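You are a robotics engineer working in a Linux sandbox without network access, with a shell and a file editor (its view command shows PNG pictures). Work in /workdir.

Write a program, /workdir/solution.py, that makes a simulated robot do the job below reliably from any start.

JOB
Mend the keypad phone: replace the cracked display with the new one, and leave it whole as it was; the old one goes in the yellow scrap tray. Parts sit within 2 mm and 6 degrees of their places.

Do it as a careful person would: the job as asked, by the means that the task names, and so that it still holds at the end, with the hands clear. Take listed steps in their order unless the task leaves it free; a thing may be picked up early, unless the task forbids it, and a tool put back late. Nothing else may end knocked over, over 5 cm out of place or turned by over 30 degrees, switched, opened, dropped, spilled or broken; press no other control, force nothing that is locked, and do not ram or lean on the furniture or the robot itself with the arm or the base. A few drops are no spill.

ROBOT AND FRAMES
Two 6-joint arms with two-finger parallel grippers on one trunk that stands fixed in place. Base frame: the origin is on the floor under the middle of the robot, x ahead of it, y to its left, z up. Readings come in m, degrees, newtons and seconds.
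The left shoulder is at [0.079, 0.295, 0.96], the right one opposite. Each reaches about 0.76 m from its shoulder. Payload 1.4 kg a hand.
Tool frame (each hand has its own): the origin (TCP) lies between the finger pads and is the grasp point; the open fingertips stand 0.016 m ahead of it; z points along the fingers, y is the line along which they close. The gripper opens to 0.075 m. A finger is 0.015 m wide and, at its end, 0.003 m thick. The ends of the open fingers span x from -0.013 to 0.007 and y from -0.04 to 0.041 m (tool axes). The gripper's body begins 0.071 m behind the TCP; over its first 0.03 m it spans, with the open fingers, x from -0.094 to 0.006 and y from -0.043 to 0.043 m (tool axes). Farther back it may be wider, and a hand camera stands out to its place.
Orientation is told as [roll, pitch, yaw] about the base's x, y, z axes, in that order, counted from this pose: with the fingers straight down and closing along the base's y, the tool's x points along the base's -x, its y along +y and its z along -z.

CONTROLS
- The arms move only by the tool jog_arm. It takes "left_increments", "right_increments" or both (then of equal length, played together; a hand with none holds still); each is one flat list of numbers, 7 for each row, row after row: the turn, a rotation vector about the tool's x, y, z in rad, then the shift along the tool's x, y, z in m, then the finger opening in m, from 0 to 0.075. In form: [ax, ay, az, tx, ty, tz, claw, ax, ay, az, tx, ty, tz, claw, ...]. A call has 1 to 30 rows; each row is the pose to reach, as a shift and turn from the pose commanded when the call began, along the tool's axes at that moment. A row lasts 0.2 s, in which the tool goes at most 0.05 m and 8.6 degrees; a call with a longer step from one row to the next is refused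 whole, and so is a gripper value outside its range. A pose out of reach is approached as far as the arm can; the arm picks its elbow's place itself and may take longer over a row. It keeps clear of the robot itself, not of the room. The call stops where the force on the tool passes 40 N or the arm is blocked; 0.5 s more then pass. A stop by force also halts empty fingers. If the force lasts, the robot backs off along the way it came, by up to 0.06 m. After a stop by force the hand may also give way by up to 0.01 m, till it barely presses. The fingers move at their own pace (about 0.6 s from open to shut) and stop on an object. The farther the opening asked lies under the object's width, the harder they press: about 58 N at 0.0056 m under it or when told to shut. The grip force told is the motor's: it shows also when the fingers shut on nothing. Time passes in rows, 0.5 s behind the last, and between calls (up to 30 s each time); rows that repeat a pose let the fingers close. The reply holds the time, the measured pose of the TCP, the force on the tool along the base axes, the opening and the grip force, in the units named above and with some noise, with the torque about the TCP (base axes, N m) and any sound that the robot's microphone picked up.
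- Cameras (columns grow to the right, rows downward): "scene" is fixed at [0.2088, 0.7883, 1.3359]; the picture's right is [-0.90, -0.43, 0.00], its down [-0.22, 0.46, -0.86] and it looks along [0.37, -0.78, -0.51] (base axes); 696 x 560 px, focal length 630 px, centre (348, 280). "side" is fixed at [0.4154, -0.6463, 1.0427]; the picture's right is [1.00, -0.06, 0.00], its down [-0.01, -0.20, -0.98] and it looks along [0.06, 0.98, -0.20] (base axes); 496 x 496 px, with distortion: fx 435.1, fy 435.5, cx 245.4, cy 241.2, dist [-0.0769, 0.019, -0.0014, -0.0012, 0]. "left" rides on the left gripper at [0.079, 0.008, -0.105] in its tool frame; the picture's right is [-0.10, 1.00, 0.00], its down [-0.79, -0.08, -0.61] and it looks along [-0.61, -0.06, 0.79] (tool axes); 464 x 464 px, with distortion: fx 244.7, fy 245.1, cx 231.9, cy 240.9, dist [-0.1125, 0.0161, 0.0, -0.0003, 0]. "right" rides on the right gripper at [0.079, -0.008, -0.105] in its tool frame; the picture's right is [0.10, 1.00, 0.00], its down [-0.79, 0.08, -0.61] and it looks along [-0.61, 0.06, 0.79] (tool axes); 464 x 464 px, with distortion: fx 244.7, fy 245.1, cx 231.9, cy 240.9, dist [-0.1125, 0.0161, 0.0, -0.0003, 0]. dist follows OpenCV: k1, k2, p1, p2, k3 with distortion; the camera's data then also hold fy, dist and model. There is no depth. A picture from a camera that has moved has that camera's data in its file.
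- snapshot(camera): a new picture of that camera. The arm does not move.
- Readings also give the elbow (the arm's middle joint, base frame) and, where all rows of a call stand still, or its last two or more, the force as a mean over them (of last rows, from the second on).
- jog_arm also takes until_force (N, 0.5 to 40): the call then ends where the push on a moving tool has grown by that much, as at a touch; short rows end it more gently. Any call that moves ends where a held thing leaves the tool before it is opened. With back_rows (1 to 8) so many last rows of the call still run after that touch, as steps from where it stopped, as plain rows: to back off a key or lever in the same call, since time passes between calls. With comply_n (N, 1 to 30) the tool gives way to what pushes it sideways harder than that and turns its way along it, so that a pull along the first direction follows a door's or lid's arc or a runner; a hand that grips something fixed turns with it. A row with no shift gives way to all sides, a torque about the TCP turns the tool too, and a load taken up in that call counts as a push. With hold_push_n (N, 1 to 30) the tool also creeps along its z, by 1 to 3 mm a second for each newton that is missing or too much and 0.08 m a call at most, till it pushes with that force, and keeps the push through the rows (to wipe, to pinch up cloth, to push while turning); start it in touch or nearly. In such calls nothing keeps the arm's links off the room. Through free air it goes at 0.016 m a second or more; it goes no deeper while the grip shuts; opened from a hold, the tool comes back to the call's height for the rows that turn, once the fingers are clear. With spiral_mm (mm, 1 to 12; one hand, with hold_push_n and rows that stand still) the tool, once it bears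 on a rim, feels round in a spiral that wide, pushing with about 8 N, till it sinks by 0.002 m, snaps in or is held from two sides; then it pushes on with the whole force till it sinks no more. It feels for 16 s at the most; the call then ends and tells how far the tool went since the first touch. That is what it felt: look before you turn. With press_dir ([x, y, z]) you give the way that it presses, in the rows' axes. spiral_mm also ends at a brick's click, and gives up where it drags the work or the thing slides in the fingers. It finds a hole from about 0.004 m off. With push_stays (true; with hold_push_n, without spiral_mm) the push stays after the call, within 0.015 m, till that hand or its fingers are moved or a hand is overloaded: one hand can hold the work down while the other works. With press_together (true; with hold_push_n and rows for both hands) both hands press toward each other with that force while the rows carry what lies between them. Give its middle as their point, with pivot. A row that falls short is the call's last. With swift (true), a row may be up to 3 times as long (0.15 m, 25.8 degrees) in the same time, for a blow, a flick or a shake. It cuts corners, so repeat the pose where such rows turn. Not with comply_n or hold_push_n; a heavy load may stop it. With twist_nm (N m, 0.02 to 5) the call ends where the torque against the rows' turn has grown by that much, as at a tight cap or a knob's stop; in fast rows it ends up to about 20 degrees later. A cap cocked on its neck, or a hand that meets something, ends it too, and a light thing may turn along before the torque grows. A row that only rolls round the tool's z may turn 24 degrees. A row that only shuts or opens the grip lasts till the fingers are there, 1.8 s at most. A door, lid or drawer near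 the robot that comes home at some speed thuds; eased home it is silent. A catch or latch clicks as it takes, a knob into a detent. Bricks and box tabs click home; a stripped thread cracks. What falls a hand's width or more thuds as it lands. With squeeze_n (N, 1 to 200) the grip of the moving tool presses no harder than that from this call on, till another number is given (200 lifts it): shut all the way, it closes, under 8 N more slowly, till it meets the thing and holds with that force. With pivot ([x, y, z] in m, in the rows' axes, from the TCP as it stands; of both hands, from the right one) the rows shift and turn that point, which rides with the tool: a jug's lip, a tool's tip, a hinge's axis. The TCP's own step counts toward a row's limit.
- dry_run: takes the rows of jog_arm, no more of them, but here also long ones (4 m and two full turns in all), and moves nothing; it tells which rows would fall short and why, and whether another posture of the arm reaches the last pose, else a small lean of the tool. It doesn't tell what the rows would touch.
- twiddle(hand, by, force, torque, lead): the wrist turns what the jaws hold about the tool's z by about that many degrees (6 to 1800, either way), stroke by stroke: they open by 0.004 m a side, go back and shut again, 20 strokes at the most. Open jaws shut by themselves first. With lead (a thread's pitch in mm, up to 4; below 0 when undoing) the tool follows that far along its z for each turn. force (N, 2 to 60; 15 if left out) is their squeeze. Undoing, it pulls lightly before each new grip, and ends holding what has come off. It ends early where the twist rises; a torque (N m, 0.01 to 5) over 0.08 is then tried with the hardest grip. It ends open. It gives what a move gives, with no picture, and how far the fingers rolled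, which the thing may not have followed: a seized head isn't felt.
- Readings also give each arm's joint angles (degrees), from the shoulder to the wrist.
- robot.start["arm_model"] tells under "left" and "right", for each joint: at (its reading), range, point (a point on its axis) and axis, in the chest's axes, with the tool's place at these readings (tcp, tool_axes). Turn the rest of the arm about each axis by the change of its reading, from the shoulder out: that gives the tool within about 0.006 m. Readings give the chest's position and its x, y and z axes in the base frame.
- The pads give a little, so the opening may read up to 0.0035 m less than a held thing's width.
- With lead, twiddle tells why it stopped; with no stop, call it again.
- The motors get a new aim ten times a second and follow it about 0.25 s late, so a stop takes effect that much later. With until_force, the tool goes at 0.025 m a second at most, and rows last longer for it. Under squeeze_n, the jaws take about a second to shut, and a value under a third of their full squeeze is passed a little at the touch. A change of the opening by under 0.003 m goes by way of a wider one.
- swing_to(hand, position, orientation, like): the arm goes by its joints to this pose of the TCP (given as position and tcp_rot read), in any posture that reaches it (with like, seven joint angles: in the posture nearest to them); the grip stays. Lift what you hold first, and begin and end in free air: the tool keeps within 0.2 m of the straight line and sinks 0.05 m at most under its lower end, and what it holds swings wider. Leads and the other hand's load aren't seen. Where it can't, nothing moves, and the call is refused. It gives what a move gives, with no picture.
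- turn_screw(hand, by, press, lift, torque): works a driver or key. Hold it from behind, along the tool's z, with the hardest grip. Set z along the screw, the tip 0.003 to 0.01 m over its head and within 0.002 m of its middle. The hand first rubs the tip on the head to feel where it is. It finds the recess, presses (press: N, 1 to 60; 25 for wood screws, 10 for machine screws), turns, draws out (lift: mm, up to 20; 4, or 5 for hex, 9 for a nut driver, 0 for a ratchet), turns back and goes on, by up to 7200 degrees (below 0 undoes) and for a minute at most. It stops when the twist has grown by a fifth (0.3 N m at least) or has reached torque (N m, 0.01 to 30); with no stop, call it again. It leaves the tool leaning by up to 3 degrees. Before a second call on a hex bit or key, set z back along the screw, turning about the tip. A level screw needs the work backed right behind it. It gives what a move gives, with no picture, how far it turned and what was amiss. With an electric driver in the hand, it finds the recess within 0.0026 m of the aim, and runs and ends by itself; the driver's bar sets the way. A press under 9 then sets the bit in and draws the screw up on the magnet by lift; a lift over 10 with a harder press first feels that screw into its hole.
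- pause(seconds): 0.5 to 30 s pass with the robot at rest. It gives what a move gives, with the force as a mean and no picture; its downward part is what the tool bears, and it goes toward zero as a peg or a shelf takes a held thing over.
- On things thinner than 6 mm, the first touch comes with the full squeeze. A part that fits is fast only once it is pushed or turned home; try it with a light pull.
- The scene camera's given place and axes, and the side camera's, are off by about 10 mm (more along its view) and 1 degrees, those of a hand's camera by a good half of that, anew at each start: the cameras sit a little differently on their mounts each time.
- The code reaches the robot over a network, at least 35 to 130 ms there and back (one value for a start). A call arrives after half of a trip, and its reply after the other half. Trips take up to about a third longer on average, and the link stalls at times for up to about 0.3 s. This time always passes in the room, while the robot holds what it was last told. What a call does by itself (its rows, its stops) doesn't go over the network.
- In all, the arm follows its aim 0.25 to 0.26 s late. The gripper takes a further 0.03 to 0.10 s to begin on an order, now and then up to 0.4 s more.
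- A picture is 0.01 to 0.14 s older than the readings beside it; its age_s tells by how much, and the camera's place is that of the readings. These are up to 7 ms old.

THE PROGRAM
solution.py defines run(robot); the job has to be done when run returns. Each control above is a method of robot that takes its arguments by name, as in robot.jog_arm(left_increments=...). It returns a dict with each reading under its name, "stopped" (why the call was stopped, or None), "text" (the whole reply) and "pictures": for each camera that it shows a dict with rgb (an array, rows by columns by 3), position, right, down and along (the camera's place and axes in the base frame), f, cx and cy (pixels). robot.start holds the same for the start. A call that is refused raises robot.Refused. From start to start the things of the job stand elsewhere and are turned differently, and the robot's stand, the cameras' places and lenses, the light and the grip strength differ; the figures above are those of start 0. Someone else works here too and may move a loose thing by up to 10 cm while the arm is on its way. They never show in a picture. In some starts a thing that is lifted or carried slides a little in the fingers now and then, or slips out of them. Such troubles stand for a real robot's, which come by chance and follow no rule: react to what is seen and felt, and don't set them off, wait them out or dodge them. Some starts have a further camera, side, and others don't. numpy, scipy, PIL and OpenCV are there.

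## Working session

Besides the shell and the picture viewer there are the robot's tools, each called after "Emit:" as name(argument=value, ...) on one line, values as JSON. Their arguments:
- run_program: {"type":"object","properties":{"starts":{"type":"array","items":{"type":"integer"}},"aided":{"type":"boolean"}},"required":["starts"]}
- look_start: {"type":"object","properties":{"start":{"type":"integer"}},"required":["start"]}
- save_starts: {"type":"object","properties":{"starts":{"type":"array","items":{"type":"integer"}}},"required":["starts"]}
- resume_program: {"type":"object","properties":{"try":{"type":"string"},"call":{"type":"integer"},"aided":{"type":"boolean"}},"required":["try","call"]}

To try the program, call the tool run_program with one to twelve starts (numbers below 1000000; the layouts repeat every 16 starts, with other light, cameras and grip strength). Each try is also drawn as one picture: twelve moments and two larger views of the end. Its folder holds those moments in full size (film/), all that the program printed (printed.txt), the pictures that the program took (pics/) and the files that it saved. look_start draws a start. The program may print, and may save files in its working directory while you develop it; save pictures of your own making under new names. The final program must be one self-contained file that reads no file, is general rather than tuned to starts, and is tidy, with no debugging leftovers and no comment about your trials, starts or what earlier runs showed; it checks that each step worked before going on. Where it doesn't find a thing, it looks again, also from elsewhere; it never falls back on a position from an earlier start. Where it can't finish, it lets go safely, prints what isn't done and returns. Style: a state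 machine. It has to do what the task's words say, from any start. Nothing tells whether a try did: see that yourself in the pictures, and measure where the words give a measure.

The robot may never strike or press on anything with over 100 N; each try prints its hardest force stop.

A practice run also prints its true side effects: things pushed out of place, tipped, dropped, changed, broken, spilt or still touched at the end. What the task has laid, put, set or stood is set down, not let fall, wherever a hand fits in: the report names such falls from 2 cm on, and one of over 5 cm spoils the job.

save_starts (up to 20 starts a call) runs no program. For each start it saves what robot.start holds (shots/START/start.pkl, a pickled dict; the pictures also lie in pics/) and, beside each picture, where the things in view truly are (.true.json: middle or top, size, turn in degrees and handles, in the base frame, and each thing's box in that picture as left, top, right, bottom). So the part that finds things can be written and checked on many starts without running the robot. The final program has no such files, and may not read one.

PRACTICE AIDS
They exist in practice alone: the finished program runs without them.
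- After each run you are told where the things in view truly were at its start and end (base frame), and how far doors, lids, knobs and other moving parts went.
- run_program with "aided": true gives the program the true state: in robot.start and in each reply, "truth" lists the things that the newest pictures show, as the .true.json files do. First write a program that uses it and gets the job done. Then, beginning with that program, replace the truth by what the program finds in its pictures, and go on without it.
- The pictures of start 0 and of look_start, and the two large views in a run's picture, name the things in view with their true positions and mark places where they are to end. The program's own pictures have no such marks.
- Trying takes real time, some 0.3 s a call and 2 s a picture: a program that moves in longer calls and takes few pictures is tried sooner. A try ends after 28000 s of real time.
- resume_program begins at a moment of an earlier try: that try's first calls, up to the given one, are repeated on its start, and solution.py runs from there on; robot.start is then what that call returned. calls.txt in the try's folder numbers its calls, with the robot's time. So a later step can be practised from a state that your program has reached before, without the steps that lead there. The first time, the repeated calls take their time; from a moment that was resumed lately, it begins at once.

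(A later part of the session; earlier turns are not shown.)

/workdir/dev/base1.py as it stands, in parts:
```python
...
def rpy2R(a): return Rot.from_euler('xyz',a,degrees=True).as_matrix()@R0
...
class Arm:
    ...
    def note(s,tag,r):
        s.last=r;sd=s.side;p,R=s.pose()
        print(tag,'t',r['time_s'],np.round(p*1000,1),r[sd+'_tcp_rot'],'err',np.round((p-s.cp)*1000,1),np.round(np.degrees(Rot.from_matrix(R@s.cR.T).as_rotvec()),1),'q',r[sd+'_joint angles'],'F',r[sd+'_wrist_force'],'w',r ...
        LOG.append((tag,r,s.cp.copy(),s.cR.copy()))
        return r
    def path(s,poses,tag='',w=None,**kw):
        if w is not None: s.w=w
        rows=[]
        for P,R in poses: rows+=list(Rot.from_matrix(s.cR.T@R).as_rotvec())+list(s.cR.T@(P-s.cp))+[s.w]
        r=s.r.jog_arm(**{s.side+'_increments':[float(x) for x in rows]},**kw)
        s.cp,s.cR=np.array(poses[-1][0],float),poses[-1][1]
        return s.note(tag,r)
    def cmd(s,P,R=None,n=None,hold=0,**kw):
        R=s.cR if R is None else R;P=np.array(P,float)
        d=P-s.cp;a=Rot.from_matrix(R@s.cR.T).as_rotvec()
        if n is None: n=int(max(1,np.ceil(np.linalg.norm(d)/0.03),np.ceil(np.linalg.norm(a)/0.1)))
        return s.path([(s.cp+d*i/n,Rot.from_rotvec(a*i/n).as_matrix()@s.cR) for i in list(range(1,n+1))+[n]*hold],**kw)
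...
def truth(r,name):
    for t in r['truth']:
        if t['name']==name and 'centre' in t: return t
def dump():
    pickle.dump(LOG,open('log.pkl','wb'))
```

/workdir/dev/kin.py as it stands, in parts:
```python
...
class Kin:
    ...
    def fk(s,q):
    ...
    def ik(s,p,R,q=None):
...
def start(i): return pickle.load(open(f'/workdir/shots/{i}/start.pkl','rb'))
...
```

```bash
cd /workdir; cat $(ls -d runs/* | tail -1)/printed.txt | sed 's/ w 0.*//' | tr -s ' '
```

```text
above t 1.9 [491.8 200.5 892.6] [-0.2, -0.2, -0.1] err [1.8 0.5 5.6] [-0.2 -0.2 -0.1] q [11.8, 54.0, 0.0, 45.7, 80.1, 89.9, 11.7] F [-8.7, 2.5, -1.4]
down t 2.9 [493.4 199.5 842.4] [-0.3, -0.5, -0.1] err [ 3.4 -0.5 5.4] [-0.3 -0.5 -0.1] q [11.8, 54.5, 0.0, 56.1, 68.8, 89.9, 11.8] F [1.1, 0.1, 1.4]
pause t 4.4 [493.3 199.6 842.3] [-0.2, -0.5, -0.1] err [ 3.3 -0.4 5.3] [-0.2 -0.5 -0.1] q [11.8, 54.5, 0.0, 56.1, 68.8, 89.9, 11.8] F [-0.3, 0.1, 1.9]
pause t 6.0 [493.2 199.6 842.2] [-0.2, -0.5, -0.1] err [ 3.2 -0.4 5.2] [-0.2 -0.5 -0.1] q [11.8, 54.5, 0.0, 56.1, 68.8, 89.9, 11.8] F [0.0, 0.7, 0.5]
pause t 7.6 [493.1 199.6 842.1] [-0.2, -0.5, -0.1] err [ 3.1 -0.4 5.1] [-0.2 -0.5 -0.1] q [11.8, 54.5, 0.0, 56.2, 68.8, 89.9, 11.8] F [-0.6, 0.0, 1.5]
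still t 9.1 [493.1 199.6 842. ] [-0.2, -0.5, -0.1] err [ 3.1 -0.4 5. ] [-0.2 -0.5 -0.1] q [11.8, 54.6, 0.0, 56.2, 68.8, 89.9, 11.8] F [-0.8, 0.1, 1.0]
ax0 1 t 9.9 [492.7 199.9 840.2] [-0.2, -0.2, -0.1] err [ 1.7 -0.1 3.2] [-0.2 -0.2 -0.1] q [11.8, 54.8, 0.0, 56.1, 68.8, 89.9, 11.8] F [-5.7, 0.6, -0.2]
ax0 2 t 10.7 [492.9 200.1 840.4] [-0.2, -0.2, 0.0] err [0.9 0.1 3.4] [-0.2 -0.2 -0. ] q [11.8, 54.8, 0.0, 56.1, 68.8, 89.9, 11.8] F [-3.8, 0.0, -0.5]
ax0 3 t 11.4 [493.1 200.1 840.2] [-0.2, -0.2, 0.0] err [0.1 0.1 3.2] [-0.2 -0.2 -0. ] q [11.8, 55.0, 0.0, 55.8, 69.0, 89.9, 11.8] F [-4.1, 0.1, -0.5]
ax0 4 t 12.3 [495. 199.8 839.8] [-0.2, -0.3, 0.0] err [ 1. -0.2 2.8] [-0.2 -0.3 -0. ] q [11.8, 55.4, 0.0, 55.0, 69.2, 89.9, 11.7] F [1.6, -0.6, 0.6]
ax0 3 t 13.1 [494.6 199.3 839.8] [-0.2, -0.3, -0.1] err [ 1.6 -0.7 2.8] [-0.2 -0.3 -0.1] q [11.8, 55.4, 0.0, 55.1, 69.2, 89.9, 11.8] F [1.9, -1.2, -0.5]
ax0 2 t 13.9 [492.8 199.7 837. ] [-0.1, 0.1, -0.1] err [ 0.8 -0.3 0. ] [-0.1 0.1 -0.1] q [11.8, 55.4, 0.0, 55.9, 68.8, 89.9, 11.8] F [2.0, -0.8, 0.6]
ax0 1 t 14.6 [491.8 200.2 836.1] [-0.1, 0.2, -0.1] err [ 0.8 0.2 -0.9] [-0.1 0.2 -0.1] q [11.8, 55.3, 0.0, 56.2, 68.7, 89.9, 11.8] F [7.0, -1.9, 0.1]
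ax0 0 t 15.4 [489. 200.1 833.1] [0.0, 0.7, -0.1] err [-1. 0.1 -3.9] [ 0. 0.7 -0.1] q [11.9, 55.2, 0.0, 57.1, 68.4, 89.9, 11.8] F [3.9, -0.8, -0.4]
ax0 -1 t 16.2 [487.4 200.4 831.4] [0.1, 1.0, -0.1] err [-1.6 0.4 -5.6] [ 0.1 1. -0.1] q [11.9, 55.2, 0.0, 57.6, 68.2, 89.9, 11.8] F [4.7, -0.4, -0.3]
ax0 -2 t 16.9 [486.7 200.3 831.1] [0.1, 1.1, -0.1] err [-1.3 0.3 -5.9] [ 0.1 1.1 -0.1] q [11.9, 55.2, 0.0, 57.7, 68.2, 89.9, 11.8] F [5.0, -0.7, -0.5]
ax0 -1 t 17.7 [486.8 200.5 831.1] [0.1, 1.1, -0.1] err [-2.2 0.5 -5.9] [ 0.1 1.1 -0.1] q [11.9, 55.2, 0.0, 57.6, 68.2, 89.9, 11.8] F [0.8, -0.1, -1.3]
ax0 0 t 18.5 [488.5 200.5 833.2] [0.0, 0.9, -0.1] err [-1.5 0.5 -3.8] [ 0. 0.9 -0.1] q [11.9, 55.3, 0.0, 57.0, 68.6, 89.9, 11.8] F [-1.1, 0.7, -0.3]
pause t 20.1 [488.6 200.4 833.3] [0.0, 0.8, -0.1] err [-1.4 0.4 -3.7] [ 0. 0.8 -0.1] q [11.9, 55.3, 0.0, 57.0, 68.5, 89.9, 11.8] F [-1.0, 0.4, -1.0]
ax1 1 t 20.8 [488.7 200.8 833.4] [0.0, 0.8, -0.1] err [-1.3 -0.2 -3.6] [ 0. 0.8 -0.1] q [11.8, 55.3, 0.0, 57.0, 68.5, 89.9, 11.8] F [0.4, 0.5, -1.2]
ax1 2 t 21.6 [489. 201.4 833.4] [0.0, 0.8, 0.0] err [-1. -0.6 -3.6] [0. 0.8 0. ] q [11.7, 55.3, 0.0, 57.0, 68.5, 89.9, 11.7] F [0.9, -0.2, -0.6]
ax1 3 t 22.4 [489. 201.7 833.1] [0.0, 0.8, 0.1] err [-1. -1.3 -3.9] [-0. 0.8 0.1] q [11.7, 55.2, 0.0, 57.2, 68.4, 89.9, 11.7] F [3.2, -0.9, 0.3]
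ax1 4 t 23.1 [489. 201.7 833. ] [0.0, 0.8, 0.1] err [-1. -2.3 -4. ] [-0. 0.8 0.1] q [11.7, 55.2, 0.0, 57.2, 68.4, 89.9, 11.7] F [3.4, -1.0, -0.1]
ax1 3 t 23.9 [489. 201.9 833.1] [0.0, 0.8, 0.1] err [-1. -1.1 -3.9] [-0. 0.8 0.1] q [11.7, 55.2, 0.0, 57.2, 68.4, 89.9, 11.7] F [3.8, -0.6, 0.2]
ax1 2 t 24.7 [488.9 201.5 833.1] [0.0, 0.8, 0.0] err [-1.1 -0.5 -3.9] [0. 0.8 0. ] q [11.7, 55.2, 0.0, 57.2, 68.4, 89.9, 11.7] F [2.7, -0.8, -0.1]
ax1 1 t 25.5 [488.7 200.8 832.9] [0.0, 0.8, 0.0] err [-1.3 -0.2 -4.1] [0. 0.8 0. ] q [11.8, 55.2, 0.0, 57.2, 68.3, 89.9, 11.8] F [3.5, -1.1, 0.1]
ax1 0 t 26.2 [488.5 200.4 833.2] [0.0, 0.8, -0.1] err [-1.5 0.4 -3.8] [ 0. 0.8 -0.1] q [11.9, 55.2, 0.0, 57.2, 68.4, 89.9, 11.8] F [1.8, -0.9, 0.0]
ax1 -1 t 27.0 [488.6 200.4 833.1] [0.0, 0.8, -0.1] err [-1.4 1.4 -3.9] [ 0. 0.8 -0.1] q [11.9, 55.2, 0.0, 57.2, 68.3, 89.9, 11.8] F [2.5, 0.3, -0.3]
ax1 -2 t 27.8 [488.6 199.5 833.2] [0.0, 0.7, -0.1] err [-1.4 1.5 -3.8] [ 0. 0.7 -0.1] q [11.9, 55.2, 0.0, 57.1, 68.4, 89.9, 11.8] F [1.9, -0.2, -1.1]
ax1 -1 t 28.7 [488.9 200.6 833.5] [0.0, 0.7, 0.0] err [-1.1 1.6 -3.5] [0. 0.7 0. ] q [11.8, 55.2, 0.0, 57.2, 68.3, 89.9, 11.8] F [6.7, -1.6, 0.4]
ax1 0 t 29.5 [488.6 200.4 833.3] [0.0, 0.8, -0.1] err [-1.4 0.4 -3.7] [ 0. 0.8 -0.1] q [11.9, 55.2, 0.0, 57.1, 68.4, 89.9, 11.8] F [-0.2, 0.8, 0.0]
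pause t 31.1 [488.7 200.4 833.4] [0.0, 0.8, -0.1] err [-1.3 0.4 -3.6] [ 0. 0.8 -0.1] q [11.9, 55.2, 0.0, 57.1, 68.4, 89.9, 11.8] F [0.4, 0.2, -1.7]
ax2 1 t 31.9 [488.6 200.2 833.4] [0.0, 0.8, -0.1] err [-1.4 0.2 -4.6] [ 0. 0.8 -0.1] q [11.9, 55.2, 0.0, 57.1, 68.5, 89.9, 11.8] F [-1.6, 0.7, -0.5]
ax2 2 t 32.6 [488.6 200.2 833.9] [0.0, 0.8, -0.1] err [-1.4 0.2 -5.1] [ 0. 0.8 -0.1] q [11.9, 55.2, 0.0, 56.9, 68.6, 89.9, 11.8] F [-1.4, 1.0, -1.4]
ax2 3 t 33.4 [488.5 200. 834.7] [0.0, 0.8, -0.1] err [-1.5 0. -5.3] [ 0. 0.8 -0.1] q [11.9, 55.2, 0.0, 56.8, 68.8, 89.9, 11.8] F [-1.1, 0.6, -1.1]
ax2 4 t 34.2 [488.2 200.5 835. ] [0.1, 0.9, -0.1] err [-1.8 0.5 -6. ] [ 0.1 0.9 -0.1] q [11.8, 55.2, 0.0, 56.8, 69.0, 89.9, 11.8] F [-1.5, 0.4, -0.8]
ax2 3 t 34.9 [488.3 200.5 835.1] [0.1, 0.9, 0.0] err [-1.7 0.5 -4.9] [ 0.1 0.9 -0. ] q [11.8, 55.2, 0.0, 56.7, 69.0, 89.9, 11.8] F [-1.1, 0.5, -0.9]
ax2 2 t 35.7 [488.3 200.3 835.1] [0.1, 0.9, -0.1] err [-1.7 0.3 -3.9] [ 0.1 0.9 -0.1] q [11.9, 55.2, 0.0, 56.8, 68.9, 89.9, 11.8] F [-0.7, -0.3, -0.7]
ax2 1 t 36.5 [488.6 200.8 834.9] [0.1, 0.9, 0.0] err [-1.4 0.8 -3.1] [ 0.1 0.9 -0. ] q [11.8, 55.2, 0.0, 56.8, 68.9, 89.9, 11.8] F [0.8, -0.7, -0.6]
ax2 0 t 37.3 [488.8 200. 834.9] [0.0, 0.7, -0.1] err [-1.2 0. -2.1] [ 0. 0.7 -0.1] q [11.9, 55.1, 0.0, 56.9, 68.7, 89.9, 11.8] F [7.3, -1.6, -0.9]
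ax2 -1 t 38.0 [488.8 200. 834.4] [0.0, 0.8, -0.1] err [-1.2 0. -1.6] [ 0. 0.8 -0.1] q [11.9, 55.2, 0.0, 56.8, 68.7, 89.9, 11.8] F [-2.4, 0.5, -1.0]
ax2 -2 t 38.8 [489.5 200.9 834.8] [0.0, 0.6, 0.0] err [-0.5 0.9 -0.2] [0. 0.6 0. ] q [11.8, 55.2, 0.0, 56.9, 68.5, 89.9, 11.8] F [7.1, -1.1, 0.2]
ax2 -1 t 39.6 [489.4 200.3 833.5] [0.0, 0.6, -0.1] err [-0.6 0.3 -2.5] [ 0. 0.6 -0.1] q [11.9, 55.1, 0.0, 57.1, 68.3, 89.9, 11.8] F [3.9, -0.6, -0.7]
ax2 0 t 40.3 [489.3 200.1 833.5] [0.0, 0.6, -0.1] err [-0.7 0.1 -3.5] [ 0. 0.6 -0.1] q [11.9, 55.2, 0.0, 57.1, 68.4, 89.9, 11.8] F [2.1, 0.6, -0.2]
pause t 41.9 [489.4 200.1 833.5] [0.0, 0.6, -0.1] err [-0.6 0.1 -3.5] [ 0. 0.6 -0.1] q [11.9, 55.2, 0.0, 57.1, 68.4, 89.9, 11.8] F [1.9, 0.2, 0.0]
up20 t 42.7 [486.4 201.4 848. ] [0.2, 1.4, 0.0] err [-3.6 1.4 -9. ] [ 0.2 1.4 -0. ] q [11.8, 54.7, 0.0, 54.8, 71.9, 89.9, 11.8] F [0.8, 0.4, -1.4]
pause t 44.2 [486.6 201.4 848. ] [0.2, 1.4, 0.0] err [-3.4 1.4 -9. ] [ 0.2 1.4 -0. ] q [11.8, 54.8, 0.0, 54.8, 71.9, 89.9, 11.8] F [0.5, 0.3, -1.4]
dn20 t 45.0 [491.1 199.7 839.1] [-0.1, 0.0, -0.1] err [ 1.1 -0.3 2.1] [-0.1 0. -0.1] q [11.9, 54.7, 0.0, 56.7, 68.5, 89.9, 11.8] F [4.3, -0.8, 0.7]
pause t 46.6 [491. 199.9 839.1] [-0.1, 0.0, -0.1] err [ 1. -0.1 2.1] [-0.1 0. -0.1] q [11.9, 54.7, 0.0, 56.7, 68.6, 89.9, 11.8] F [2.9, 0.1, 0.6]
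up20 t 47.3 [487.5 200.5 850.6] [0.1, 1.2, -0.1] err [-2.5 0.5 -6.4] [ 0.1 1.2 -0.1] q [11.9, 54.8, 0.0, 54.0, 72.4, 89.9, 11.8] F [-3.2, 0.1, -1.2]
pause t 48.9 [487.8 200.3 850.8] [0.1, 1.2, -0.1] err [-2.2 0.3 -6.2] [ 0.1 1.2 -0.1] q [11.9, 54.8, 0.0, 54.0, 72.4, 89.9, 11.8] F [0.2, 0.2, -1.8]
dn20 t 50.3 [490.8 199.5 839.4] [-0.1, 0.0, -0.1] err [ 0.8 -0.5 2.4] [-0.1 0. -0.1] q [11.9, 54.6, 0.0, 56.7, 68.7, 89.9, 11.8] F [5.6, -1.3, 0.6]
pause t 51.8 [490.1 199.9 838.2] [-0.1, 0.1, -0.1] err [ 0.1 -0.1 1.2] [-0.1 0.1 -0.1] q [11.9, 54.6, 0.0, 57.0, 68.5, 89.9, 11.8] F [3.1, -0.7, 0.5]
up20 t 52.6 [487.8 200.7 849.2] [0.1, 1.0, -0.1] err [-2.2 0.7 -7.8] [ 0.1 1. -0.1] q [11.8, 54.7, 0.0, 54.6, 71.8, 89.9, 11.8] F [6.2, -1.6, -0.4]
pause t 54.2 [487.7 200.4 849.1] [0.1, 1.0, -0.1] err [-2.3 0.4 -7.9] [ 0.1 1. -0.1] q [11.9, 54.7, 0.0, 54.6, 71.8, 89.9, 11.8] F [1.4, 0.0, -0.5]
dn20 t 56.1 [490.7 199.6 838.7] [-0.1, 0.0, -0.1] err [ 0.7 -0.4 1.7] [-0.1 0. -0.1] q [11.9, 54.6, 0.0, 56.9, 68.5, 89.9, 11.8] F [1.6, -0.8, 0.0]
pause t 57.7 [490.6 199.6 838.7] [-0.1, 0.0, -0.1] err [ 0.6 -0.4 1.7] [-0.1 0. -0.1] q [11.9, 54.6, 0.0, 56.9, 68.5, 89.9, 11.8] F [3.2, 0.2, 0.4]
```

```bash
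cd /workdir; sed -n '/^class Kin/,/^def truths/p' dev/kin.py | sed '$d' > dev/kin_inc.py; sed -i 's/^        print(tag,/        say(tag,/' dev/base1.py; cat >> dev/base1.py <<'EOF'
def say(*a):
    with open('say.txt','a') as f: print(*a,file=f)
EOF
cat dev/base1.py dev/kin_inc.py > solution.py; cat >> solution.py <<'EOF'
def run(robot):
    c=np.array(truth(robot.start,'red front cover')['centre'])
    A=Arm(robot,'left');K=Kin(robot.start,'left')
    P=c+[0,0,0.10];R=rpy2R([0,-10,0])
    A.cmd(P,R,tag='above')
    q0,e=K.ik(P,R)
    seq=list(np.arange(0,2.01,0.2))+list(np.arange(1.8,-2.01,-0.2))+list(np.arange(-1.8,2.01,0.2))+[0,2,0,-2,0,2,-2,2,-2,0]
    for sg in (np.array([1,1,1,1,1,1]),np.array([1,1,-1,1,-1,1])):
      for k in seq:
        p,R,_=K.fk(q0+sg*k)
        A.cmd(p,R,tag='id',n=1 )
    dump()
EOF
```

```text
(no output)
```

Emit:
run_program(starts=[1,2], aided=true)

```text
start 1: the program crashed; ended at 47 s after 59 calls; force stops 0; side effects: none; picture: runs/005_start1/film.png
truly, at the start (base frame, m): rubber keypad middle [0.468, 0.2, 0.78], turned -90.0 degrees; new display middle [0.38, 0.077, 0.756], turned -109.0 degrees; steel display frame middle [0.49, 0.2, 0.777], turned -90.0 degrees; red front cover middle [0.49, 0.2, 0.777], turned -90.0 degrees; cracked display middle [0.516, 0.2, 0.777], turned -90.0 degrees; yellow scrap tray top [0.542, 0.03, 0.744], turned -105.0 degrees; green spares mat middle [0.38, 0.077, 0.747], turned -109.0 degrees; green ribbed mat middle [0.435, 0.454, 0.749], turned -104.0 degrees; yellow scrap tray middle [0.542, 0.03, 0.754], turned -105.0 degrees
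truly, at the end (base frame, m): rubber keypad middle [0.468, 0.2, 0.78], turned -90.0 degrees; new display middle [0.38, 0.077, 0.756], turned -109.0 degrees; steel display frame middle [0.49, 0.2, 0.777], turned -90.0 degrees; red front cover middle [0.49, 0.2, 0.777], turned -90.0 degrees; cracked display middle [0.516, 0.2, 0.777], turned -90.0 degrees; yellow scrap tray top [0.542, 0.03, 0.744], turned -105.0 degrees; green spares mat middle [0.38, 0.077, 0.747], turned -109.0 degrees; yellow scrap tray middle [0.542, 0.03, 0.754], turned -105.0 degrees; green ribbed mat middle [0.435, 0.454, 0.749], turned -104.0 degrees; keypad phone leaflet middle [0.793, 0.18, 0.873], turned -73.0 degrees
Traceback (most recent call last):
  File "solution.py", line 78, in run
    A.cmd(p,R,tag='id',n=1 )
    ~~~~~^^^^^^^^^^^^^^^^^^^
  File "solution.py", line 29, in cmd
    return s.path([(s.cp+d*i/n,Rot.from_rotvec(a*i/n).as_matrix()@s.cR) for i in list(range(1,n+1))+[n]*hold],**kw)
           ~~~~~~^^^^^^^^^^^^^^^^^^^^^^^^^^^^^^^^^^^^^^^^^^^^^^^^^^^^^^^^^^^^^^^^^^^^^^^^^^^^^^^^^^^^^^^^^^^^^^^^^^
  File "solution.py", line 22, in path
    r=s.r.jog_arm(**{s.side+'_increments':[float(x) for x in rows]},**kw)
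Refused: row 1 steps farther than a row can; nothing moved

start 2: the program crashed; ended at 49 s after 59 calls; force stops 0; side effects: none; picture: runs/005_start2/film.png
truly, at the start (base frame, m): rubber keypad middle [0.368, 0.1, 0.78], turned -90.0 degrees; new display middle [0.263, -0.047, 0.756], turned -112.0 degrees; steel display frame middle [0.39, 0.1, 0.777], turned -90.0 degrees; red front cover middle [0.39, 0.1, 0.777], turned -90.0 degrees; cracked display middle [0.416, 0.1, 0.777], turned -90.0 degrees; yellow scrap tray top [0.44, -0.085, 0.744], turned -89.0 degrees; green spares mat middle [0.263, -0.047, 0.747], turned -112.0 degrees; yellow scrap tray middle [0.44, -0.085, 0.754], turned -89.0 degrees; green ribbed mat middle [0.352, 0.355, 0.749], turned -115.0 degrees; keypad phone leaflet middle [0.682, 0.116, 0.873], turned -87.0 degrees
truly, at the end (base frame, m): rubber keypad middle [0.368, 0.1, 0.78], turned -90.0 degrees; new display middle [0.263, -0.047, 0.756], turned -112.0 degrees; steel display frame middle [0.39, 0.1, 0.777], turned -90.0 degrees; red front cover middle [0.39, 0.1, 0.777], turned -90.0 degrees; cracked display middle [0.416, 0.1, 0.777], turned -90.0 degrees; yellow scrap tray top [0.44, -0.085, 0.744], turned -89.0 degrees; green spares mat middle [0.263, -0.047, 0.747], turned -112.0 degrees; yellow scrap tray middle [0.44, -0.085, 0.754], turned -89.0 degrees; green ribbed mat middle [0.352, 0.355, 0.749], turned -115.0 degrees; keypad phone leaflet middle [0.682, 0.116, 0.873], turned -87.0 degrees
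Traceback (most recent call last):
  File "solution.py", line 78, in run
    A.cmd(p,R,tag='id',n=1 )
    ~~~~~^^^^^^^^^^^^^^^^^^^
  File "solution.py", line 29, in cmd
    return s.path([(s.cp+d*i/n,Rot.from_rotvec(a*i/n).as_matrix()@s.cR) for i in list(range(1,n+1))+[n]*hold],**kw)
           ~~~~~~^^^^^^^^^^^^^^^^^^^^^^^^^^^^^^^^^^^^^^^^^^^^^^^^^^^^^^^^^^^^^^^^^^^^^^^^^^^^^^^^^^^^^^^^^^^^^^^^^^
  File "solution.py", line 22, in path
    r=s.r.jog_arm(**{s.side+'_increments':[float(x) for x in rows]},**kw)
Refused: row 1 steps farther than a row can; nothing moved
```

```bash
cd /workdir; python3 -c "import matplotlib" ; cat > dev/plot.py <<'EOF'
import numpy as np,cv2
def panel(series,w=500,h=260,title='',xl=None,yl=None):
    im=np.full((h,w,3),255,np.uint8)
    X=np.concatenate([s[0] for s in series]);Y=np.concatenate([s[1] for s in series])
    x0,x1=xl or (X.min(),X.max());y0,y1=yl or (Y.min(),Y.max())
    if y1==y0:y1+=1
    f=lambda x,y:(int(40+(x-x0)/(x1-x0)*(w-50)),int(h-20-(y-y0)/(y1-y0)*(h-40)))
    if y0<0<y1: cv2.line(im,f(x0,0),f(x1,0),(200,200,200))
    cols=[(200,0,0),(0,0,220),(0,150,0),(150,0,150),(0,150,200),(90,90,90)]
    for k,s in enumerate(series):
        p=[f(a,b) for a,b in zip(s[0],s[1])]
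        if len(s)<3:
            for a,b in zip(p,p[1:]):cv2.line(im,a,b,cols[k%6],1,cv2.LINE_AA)
        for a in p:cv2.circle(im,a,2,cols[k%6],-1)
    for t,pos in((title,(60,12)),(f'{y1:.2f}',(0,24)),(f'{y0:.2f}',(0,h-22)),(f'{x0:.2f}',(40,h-5)),(f'{x1:.2f}',(w-50,h-5))):cv2.putText(im,t,pos,0,.4,(0,0,0))
    return im
def grid(ps,cols,out='/tmp/a.png'):
    while len(ps)%cols:ps.append(ps[0]*0)
    cv2.imwrite(out,np.vstack([np.hstack(ps[i:i+cols]) for i in range(0,len(ps),cols)]))
EOF
cat > dev/id1.py <<'EOF'
import sys;sys.path.insert(0,'dev')
from kin import *;from plot import *;from base1 import rpy2R
ps=[]
for run in sorted(glob.glob('runs/*'))[-2:]:
    st=start(int(run.split('start')[1]));K=Kin(st,'left');L=pickle.load(open(run+'/log.pkl','rb'))
    Q=[];C=[];D=[]
    for tag,r,cp,cR in L[1:]:
        qj=np.array(r['left_joint angles'])[K.idx]
        q,e=K.ik(np.array(r['left_position']),rpy2R(r['left_tcp_rot']),qj);Q.append(q);D.append(q-qj)
        C.append(K.ik(cp,cR,qj)[0])
    Q=np.array(Q);C=np.array(C);print(np.mean(D,0).round(3),np.std(D,0).round(3),C[0].round(1));n=len(Q)//2
    for j in range(6): ps.append(panel([(C[a:b,j],(Q-C)[a:b,j]) for a,b in((0,n-10),(n,2*n-10))]+[(C[a:b,j],(Q-C)[a:b,j],0) for a,b in((n-10,n),(2*n-10,2*n))],title=f'{run} j{j}',h=220))
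grid(ps,3)
EOF
python3 dev/id1.py
```

```text
Traceback (most recent call last):
  File "<string>", line 1, in <module>
    import matplotlib
ModuleNotFoundError: No module named 'matplotlib'
Traceback (most recent call last):
  File "/workdir/dev/id1.py", line 5, in <module>
    st=start(int(run.split('start')[1]));K=Kin(st,'left');L=pickle.load(open(run+'/log.pkl','rb'))
                                                                        ~~~~^^^^^^^^^^^^^^^^^^^^^
FileNotFoundError: [Errno 2] No such file or directory: 'runs/005_start1/log.pkl'
```

View /tmp/a.png

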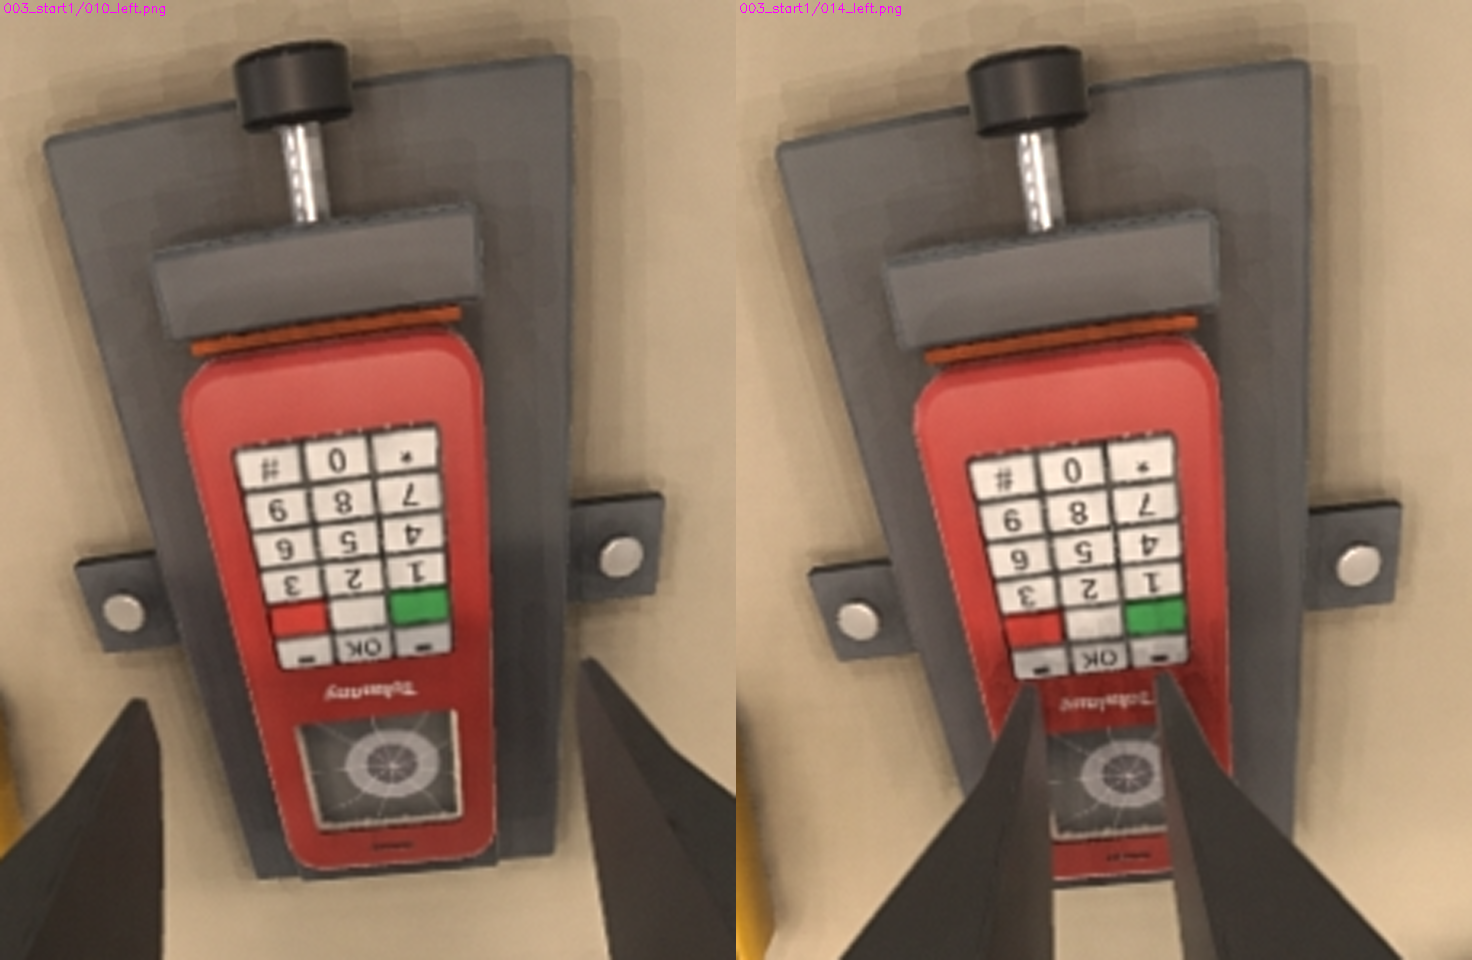

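```bash
cd /workdir; sed -i "s/A.cmd(p,R,tag='id',n=1 )/A.cmd(p,R,tag='id')/" solution.py
```

```text
(no output)
```

Emit:
run_program(starts=[1,2], aided=true)

```text
start 1: the program ran to its end; ended at 101 s after 123 calls; force stops 0; side effects: none; picture: runs/006_start1/film.png
truly, at the start (base frame, m): rubber keypad middle [0.468, 0.2, 0.78], turned -90.0 degrees; new display middle [0.38, 0.077, 0.756], turned -109.0 degrees; steel display frame middle [0.49, 0.2, 0.777], turned -90.0 degrees; red front cover middle [0.49, 0.2, 0.777], turned -90.0 degrees; cracked display middle [0.516, 0.2, 0.777], turned -90.0 degrees; yellow scrap tray top [0.542, 0.03, 0.744], turned -105.0 degrees; green spares mat middle [0.38, 0.077, 0.747], turned -109.0 degrees; green ribbed mat middle [0.435, 0.454, 0.749], turned -104.0 degrees; yellow scrap tray middle [0.542, 0.03, 0.754], turned -105.0 degrees
truly, at the end (base frame, m): rubber keypad middle [0.468, 0.2, 0.78], turned -90.0 degrees; new display middle [0.38, 0.077, 0.756], turned -109.0 degrees; steel display frame middle [0.49, 0.2, 0.777], turned -90.0 degrees; red front cover middle [0.49, 0.2, 0.777], turned -90.0 degrees; cracked display middle [0.516, 0.2, 0.777], turned -90.0 degrees; yellow scrap tray top [0.542, 0.03, 0.744], turned -105.0 degrees; green spares mat middle [0.38, 0.077, 0.747], turned -109.0 degrees; yellow scrap tray middle [0.542, 0.03, 0.754], turned -105.0 degrees; green ribbed mat middle [0.435, 0.454, 0.749], turned -104.0 degrees; keypad phone leaflet middle [0.793, 0.18, 0.873], turned -73.0 degrees

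start 2: the program ran to its end; ended at 105 s after 123 calls; force stops 0; side effects: none; picture: runs/006_start2/film.png
truly, at the start (base frame, m): rubber keypad middle [0.368, 0.1, 0.78], turned -90.0 degrees; new display middle [0.263, -0.047, 0.756], turned -112.0 degrees; steel display frame middle [0.39, 0.1, 0.777], turned -90.0 degrees; red front cover middle [0.39, 0.1, 0.777], turned -90.0 degrees; cracked display middle [0.416, 0.1, 0.777], turned -90.0 degrees; yellow scrap tray top [0.44, -0.085, 0.744], turned -89.0 degrees; green spares mat middle [0.263, -0.047, 0.747], turned -112.0 degrees; yellow scrap tray middle [0.44, -0.085, 0.754], turned -89.0 degrees; green ribbed mat middle [0.352, 0.355, 0.749], turned -115.0 degrees; keypad phone leaflet middle [0.682, 0.116, 0.873], turned -87.0 degrees
truly, at the end (base frame, m): rubber keypad middle [0.368, 0.1, 0.78], turned -90.0 degrees; new display middle [0.263, -0.047, 0.756], turned -112.0 degrees; steel display frame middle [0.39, 0.1, 0.777], turned -90.0 degrees; red front cover middle [0.39, 0.1, 0.777], turned -90.0 degrees; cracked display middle [0.416, 0.1, 0.777], turned -90.0 degrees; yellow scrap tray top [0.44, -0.085, 0.744], turned -89.0 degrees; yellow scrap tray middle [0.44, -0.085, 0.754], turned -89.0 degrees; green spares mat middle [0.263, -0.047, 0.747], turned -112.0 degrees; green ribbed mat middle [0.352, 0.355, 0.749], turned -115.0 degrees; keypad phone leaflet middle [0.682, 0.116, 0.873], turned -87.0 degrees
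```

```bash
cd /workdir; python3 dev/id1.py
```

```text
[ 0.031  0.026 -0.057  0.031 -0.008  0.011] [0.035 0.052 0.076 0.063 0.046 0.045] [12.7 41.1 71.2 57.9 92.2 12.5]
[ 0.018 -0.002 -0.007  0.011  0.001  0.   ] [0.035 0.046 0.062 0.054 0.046 0.049] [30.2 28.3 91.8 51.2 95.  29.8]
```

View /tmp/a.png

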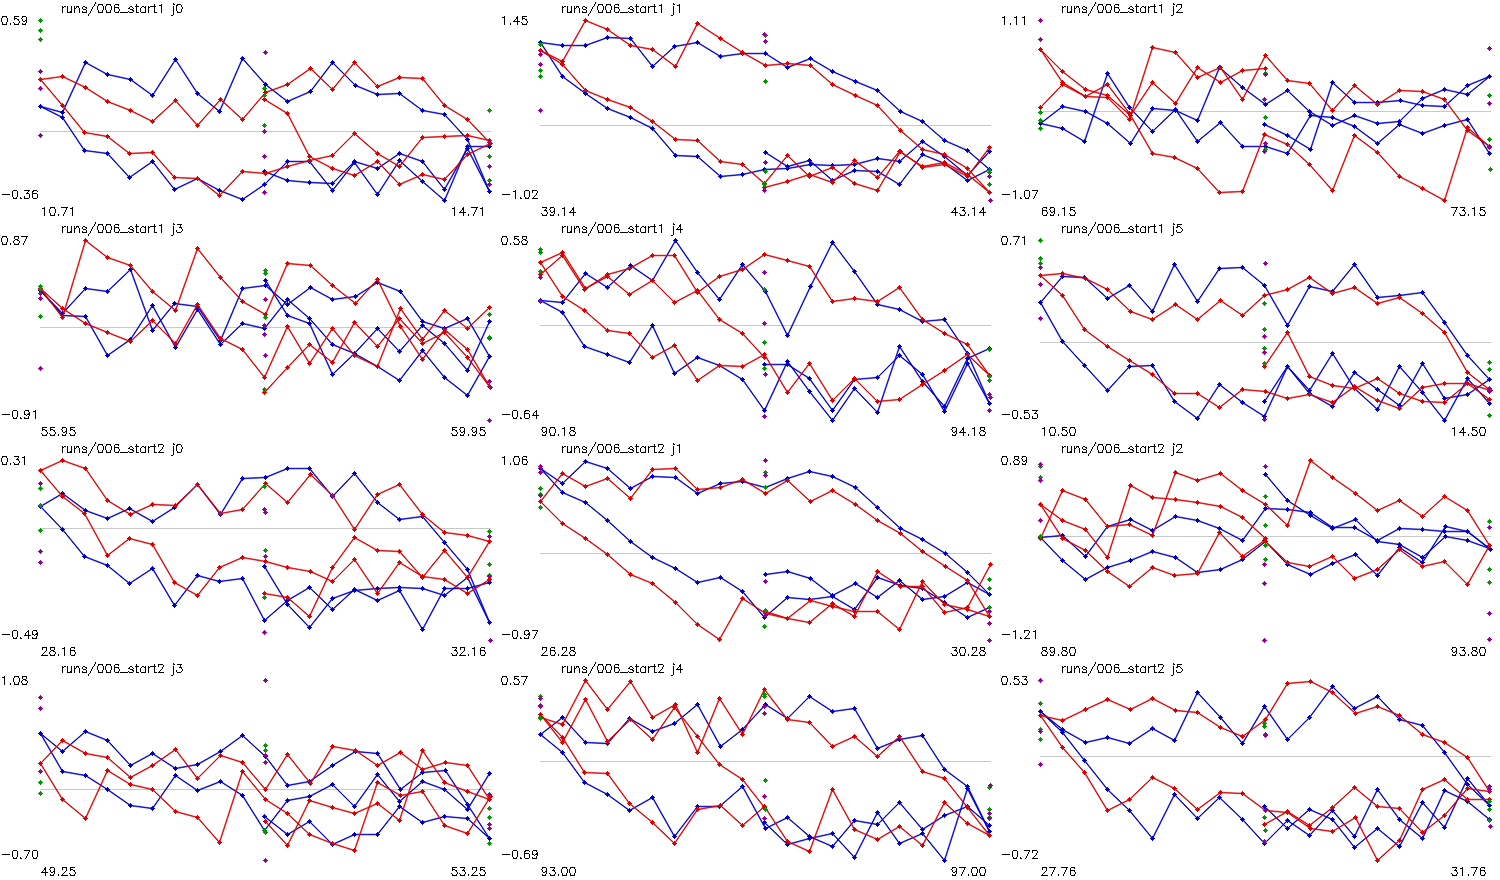

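```bash
cd /workdir; cat > dev/id2.py <<'EOF'
import sys;sys.path.insert(0,'dev')
from kin import *;from plot import *;from base1 import rpy2R
np.set_printoptions(precision=2,suppress=True,linewidth=160)
ps=[]
for run in sorted(glob.glob('runs/006*')):
    st=start(int(run.split('start')[1]));K=Kin(st,'left');L=pickle.load(open(run+'/log.pkl','rb'))
    Q=[];C=[];T=[];E=[]
    for tag,r,cp,cR in L[1:]:
        qj=np.array(r['left_joint angles'])[K.idx]
        q,e=K.ik(np.array(r['left_position']),rpy2R(r['left_tcp_rot']),qj);Q.append(q)
        C.append(K.ik(cp,cR,qj)[0]);T.append(K.fk(q)[2].T@np.r_[r['left_wrist_force'],r['left_ft_torque']])
    Q=np.array(Q);C=np.array(C);T=np.array(T)
    for j in range(6): ps.append(panel([((Q-C)[:,j],T[:,j],0)],title=f'{run} j{j}',h=200))
    print(np.corrcoef((Q-C).T))
    if run[-1]=='1':
        for i in range(10,32): print(C[i]-C[0],Q[i]-C[0],T[i])
grid(ps,3)
EOF
python3 dev/id2.py
```

```text
[[ 1.    0.71 -0.23  0.5   0.21  0.91]
 [ 0.71  1.   -0.52  0.76 -0.01  0.83]
 [-0.23 -0.52  1.   -0.75  0.47 -0.34]
 [ 0.5   0.76 -0.75  1.   -0.04  0.59]
 [ 0.21 -0.01  0.47 -0.04  1.    0.08]
 [ 0.91  0.83 -0.34  0.59  0.08  1.  ]]
[2. 2. 2. 2. 2. 2.] [1.69 1.39 2.42 1.71 1.47 1.75] [-0.12  0.29  0.92  0.78  0.01 -0.06]
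[1.8 1.8 1.8 1.8 1.8 1.8] [1.76 1.46 2.01 1.89 1.61 1.72] [-0.36  0.81  1.44  0.98  0.15 -0.1 ]
[1.6 1.6 1.6 1.6 1.6 1.6] [1.69 1.39 1.87 1.59 1.64 1.74] [ 0.11  0.86  1.28  0.78 -0.05 -0.03]
[1.4 1.4 1.4 1.4 1.4 1.4] [1.51 1.46 1.56 1.47 1.43 1.75] [ 0.28  0.54  0.99  0.7  -0.11  0.03]
[1.2 1.2 1.2 1.2 1.2 1.2] [1.4  1.39 1.09 1.56 1.31 1.53] [-0.24 -0.29 -0.87 -0.7   0.08  0.05]
[1. 1. 1. 1. 1. 1.] [1.2  1.48 0.86 1.45 1.14 1.32] [ 0.38  0.6   0.69  0.35 -0.12  0.07]
[0.8 0.8 0.8 0.8 0.8 0.8] [1.04 1.41 0.76 1.11 1.17 1.35] [ 0.23  0.72  1.27  0.85 -0.06  0.03]
[0.6 0.6 0.6 0.6 0.6 0.6] [0.97 1.33 0.44 0.88 1.17 0.95] [ 0.07 -0.28 -1.16 -1.01 -0.02  0.05]
[0.4 0.4 0.4 0.4 0.4 0.4] [0.61 1.32 0.41 0.79 0.66 0.79] [ 0.03  0.71  0.53  0.11 -0.02  0.03]
[0.2 0.2 0.2 0.2 0.2 0.2] [0.36 1.   0.45 0.42 0.13 0.32] [ 0.32 -0.13 -1.37 -1.35 -0.11  0.13]
[ 0. -0.  0. -0.  0.  0.] [0.25 0.99 0.09 0.41 0.24 0.4 ] [ 0.43 -0.23 -1.64 -1.54 -0.19  0.12]
[-0.2 -0.2 -0.2 -0.2 -0.2 -0.2] [0.19 0.79 0.1  0.19 0.22 0.32] [ 0.23  0.23 -0.13 -0.25 -0.08 -0.01]
[-0.4 -0.4 -0.4 -0.4 -0.4 -0.4] [-0.29  0.54  0.14 -0.52 -0.22  0.11] [ 0.27  1.33  1.6   0.83 -0.06 -0.01]
[-0.6 -0.6 -0.6 -0.6 -0.6 -0.6] [-0.39  0.54 -0.71 -0.4  -0.24 -0.31] [0.03 0.66 0.51 0.12 0.05 0.02]
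[-0.8 -0.8 -0.8 -0.8 -0.8 -0.8] [-0.42  0.28 -0.79 -0.56 -0.22 -0.26] [-0.18  0.49 -0.27 -0.55  0.06  0.03]
[-1. -1. -1. -1. -1. -1.] [-0.81 -0.2  -0.96 -1.03 -0.69 -0.78] [ 0.03 -0.85 -2.23 -1.78 -0.03  0.07]
[-1.2 -1.2 -1.2 -1.2 -1.2 -1.2] [-0.92 -0.   -1.58 -0.62 -0.79 -0.8 ] [ 0.06  0.46  0.43  0.16 -0.01  0.01]
[-1.4 -1.4 -1.4 -1.4 -1.4 -1.4] [-1.1  -0.2  -1.54 -1.04 -1.14 -1.09] [ 0.09 -0.68 -1.88 -1.53 -0.04  0.12]
[-1.6 -1.6 -1.6 -1.6 -1.6 -1.6] [-1.23 -0.51 -1.59 -1.21 -1.25 -1.15] [ 0.22  0.5   0.27  0.   -0.05  0.  ]
[-1.8 -1.8 -1.8 -1.8 -1.8 -1.8] [-1.7  -0.71 -1.73 -1.66 -1.64 -1.34] [ 0.12  0.11 -0.1  -0.18 -0.04  0.07]
[-2. -2. -2. -2. -2. -2.] [-1.86 -0.86 -2.14 -1.63 -1.83 -1.72] [ 0.05 -0.19 -1.42 -1.35 -0.04  0.06]
[-1.8 -1.8 -1.8 -1.8 -1.8 -1.8] [-1.72 -1.13 -2.   -1.68 -1.71 -1.79] [-0.13 -0.73 -1.64 -1.26 -0.02  0.04]
[[ 1.    0.79 -0.11  0.6   0.19  0.87]
 [ 0.79  1.   -0.39  0.78 -0.05  0.84]
 [-0.11 -0.39  1.   -0.57  0.57 -0.23]
 [ 0.6   0.78 -0.57  1.    0.02  0.68]
 [ 0.19 -0.05  0.57  0.02  1.    0.07]
 [ 0.87  0.84 -0.23  0.68  0.07  1.  ]]
```

View /tmp/a.png

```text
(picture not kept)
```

```bash
cd /workdir; ls dev runs; cat dev/base1.py dev/kin_inc.py > solution.py; cat >> solution.py <<'EOF'
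def run(robot):
    A=Arm(robot,'left');K=Kin(robot.start,'left')
    P=np.array([0.49,0.2,0.87]);R=rpy2R([0,-10,0])
    A.cmd(P,R,tag='above')
    for i in range(8): A.cmd(P,R,tag='zero')
    for i in range(10): A.cmd(P+[0,0,0.00002*(i%2)],R,tag='tiny')
    for n,hold in((1,0),(10,0),(3,4)):
      for i in range(6):
        A.cmd(P+[0,0,0.015],R,tag='up')
        A.cmd(P,R,tag=f'dn n{n} h{hold}',n=n,hold=hold)
    # decaying dither
    q0,e=K.ik(P,R)
    for i in range(6):
        A.cmd(P+[0.01*(-1)**i,0.01*(-1)**i,0.015*(-1)**i],R,tag='up')
        amp=np.array([.35,1.0,.5,.5,.5,.5])
        A.path([K.fk(q0+amp*a)[:2] for a in (1.5,1.5,-1.3,-1.3,1.1,1.1,-.9,-.9,.7,.7,-.5,-.5,.3,.3,0,0)],tag='dither')
    dump()
EOF
```

```text
dev:
base0.py
base1.py
id1.py
id2.py
kin.py
kin_inc.py
mont.py
plot.py

runs:
002_start1
003_start1
004_start1
005_start1
005_start2
006_start1
006_start2
```

Emit:
run_program(starts=[1], aided=true)

```text
start 1: the program ran to its end; ended at 89 s after 67 calls; force stops 0; side effects: none; picture: runs/007_start1/film.png
truly, at the start (base frame, m): rubber keypad middle [0.468, 0.2, 0.78], turned -90.0 degrees; new display middle [0.38, 0.077, 0.756], turned -109.0 degrees; steel display frame middle [0.49, 0.2, 0.777], turned -90.0 degrees; red front cover middle [0.49, 0.2, 0.777], turned -90.0 degrees; cracked display middle [0.516, 0.2, 0.777], turned -90.0 degrees; yellow scrap tray top [0.542, 0.03, 0.744], turned -105.0 degrees; green spares mat middle [0.38, 0.077, 0.747], turned -109.0 degrees; green ribbed mat middle [0.435, 0.454, 0.749], turned -104.0 degrees; yellow scrap tray middle [0.542, 0.03, 0.754], turned -105.0 degrees
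truly, at the end (base frame, m): rubber keypad middle [0.468, 0.2, 0.78], turned -90.0 degrees; new display middle [0.38, 0.077, 0.756], turned -109.0 degrees; steel display frame middle [0.49, 0.2, 0.777], turned -90.0 degrees; red front cover middle [0.49, 0.2, 0.777], turned -90.0 degrees; cracked display middle [0.516, 0.2, 0.777], turned -90.0 degrees; yellow scrap tray top [0.542, 0.03, 0.744], turned -105.0 degrees; green spares mat middle [0.38, 0.077, 0.747], turned -109.0 degrees; yellow scrap tray middle [0.542, 0.03, 0.754], turned -105.0 degrees; green ribbed mat middle [0.435, 0.454, 0.749], turned -104.0 degrees; keypad phone leaflet middle [0.793, 0.18, 0.873], turned -73.0 degrees
```

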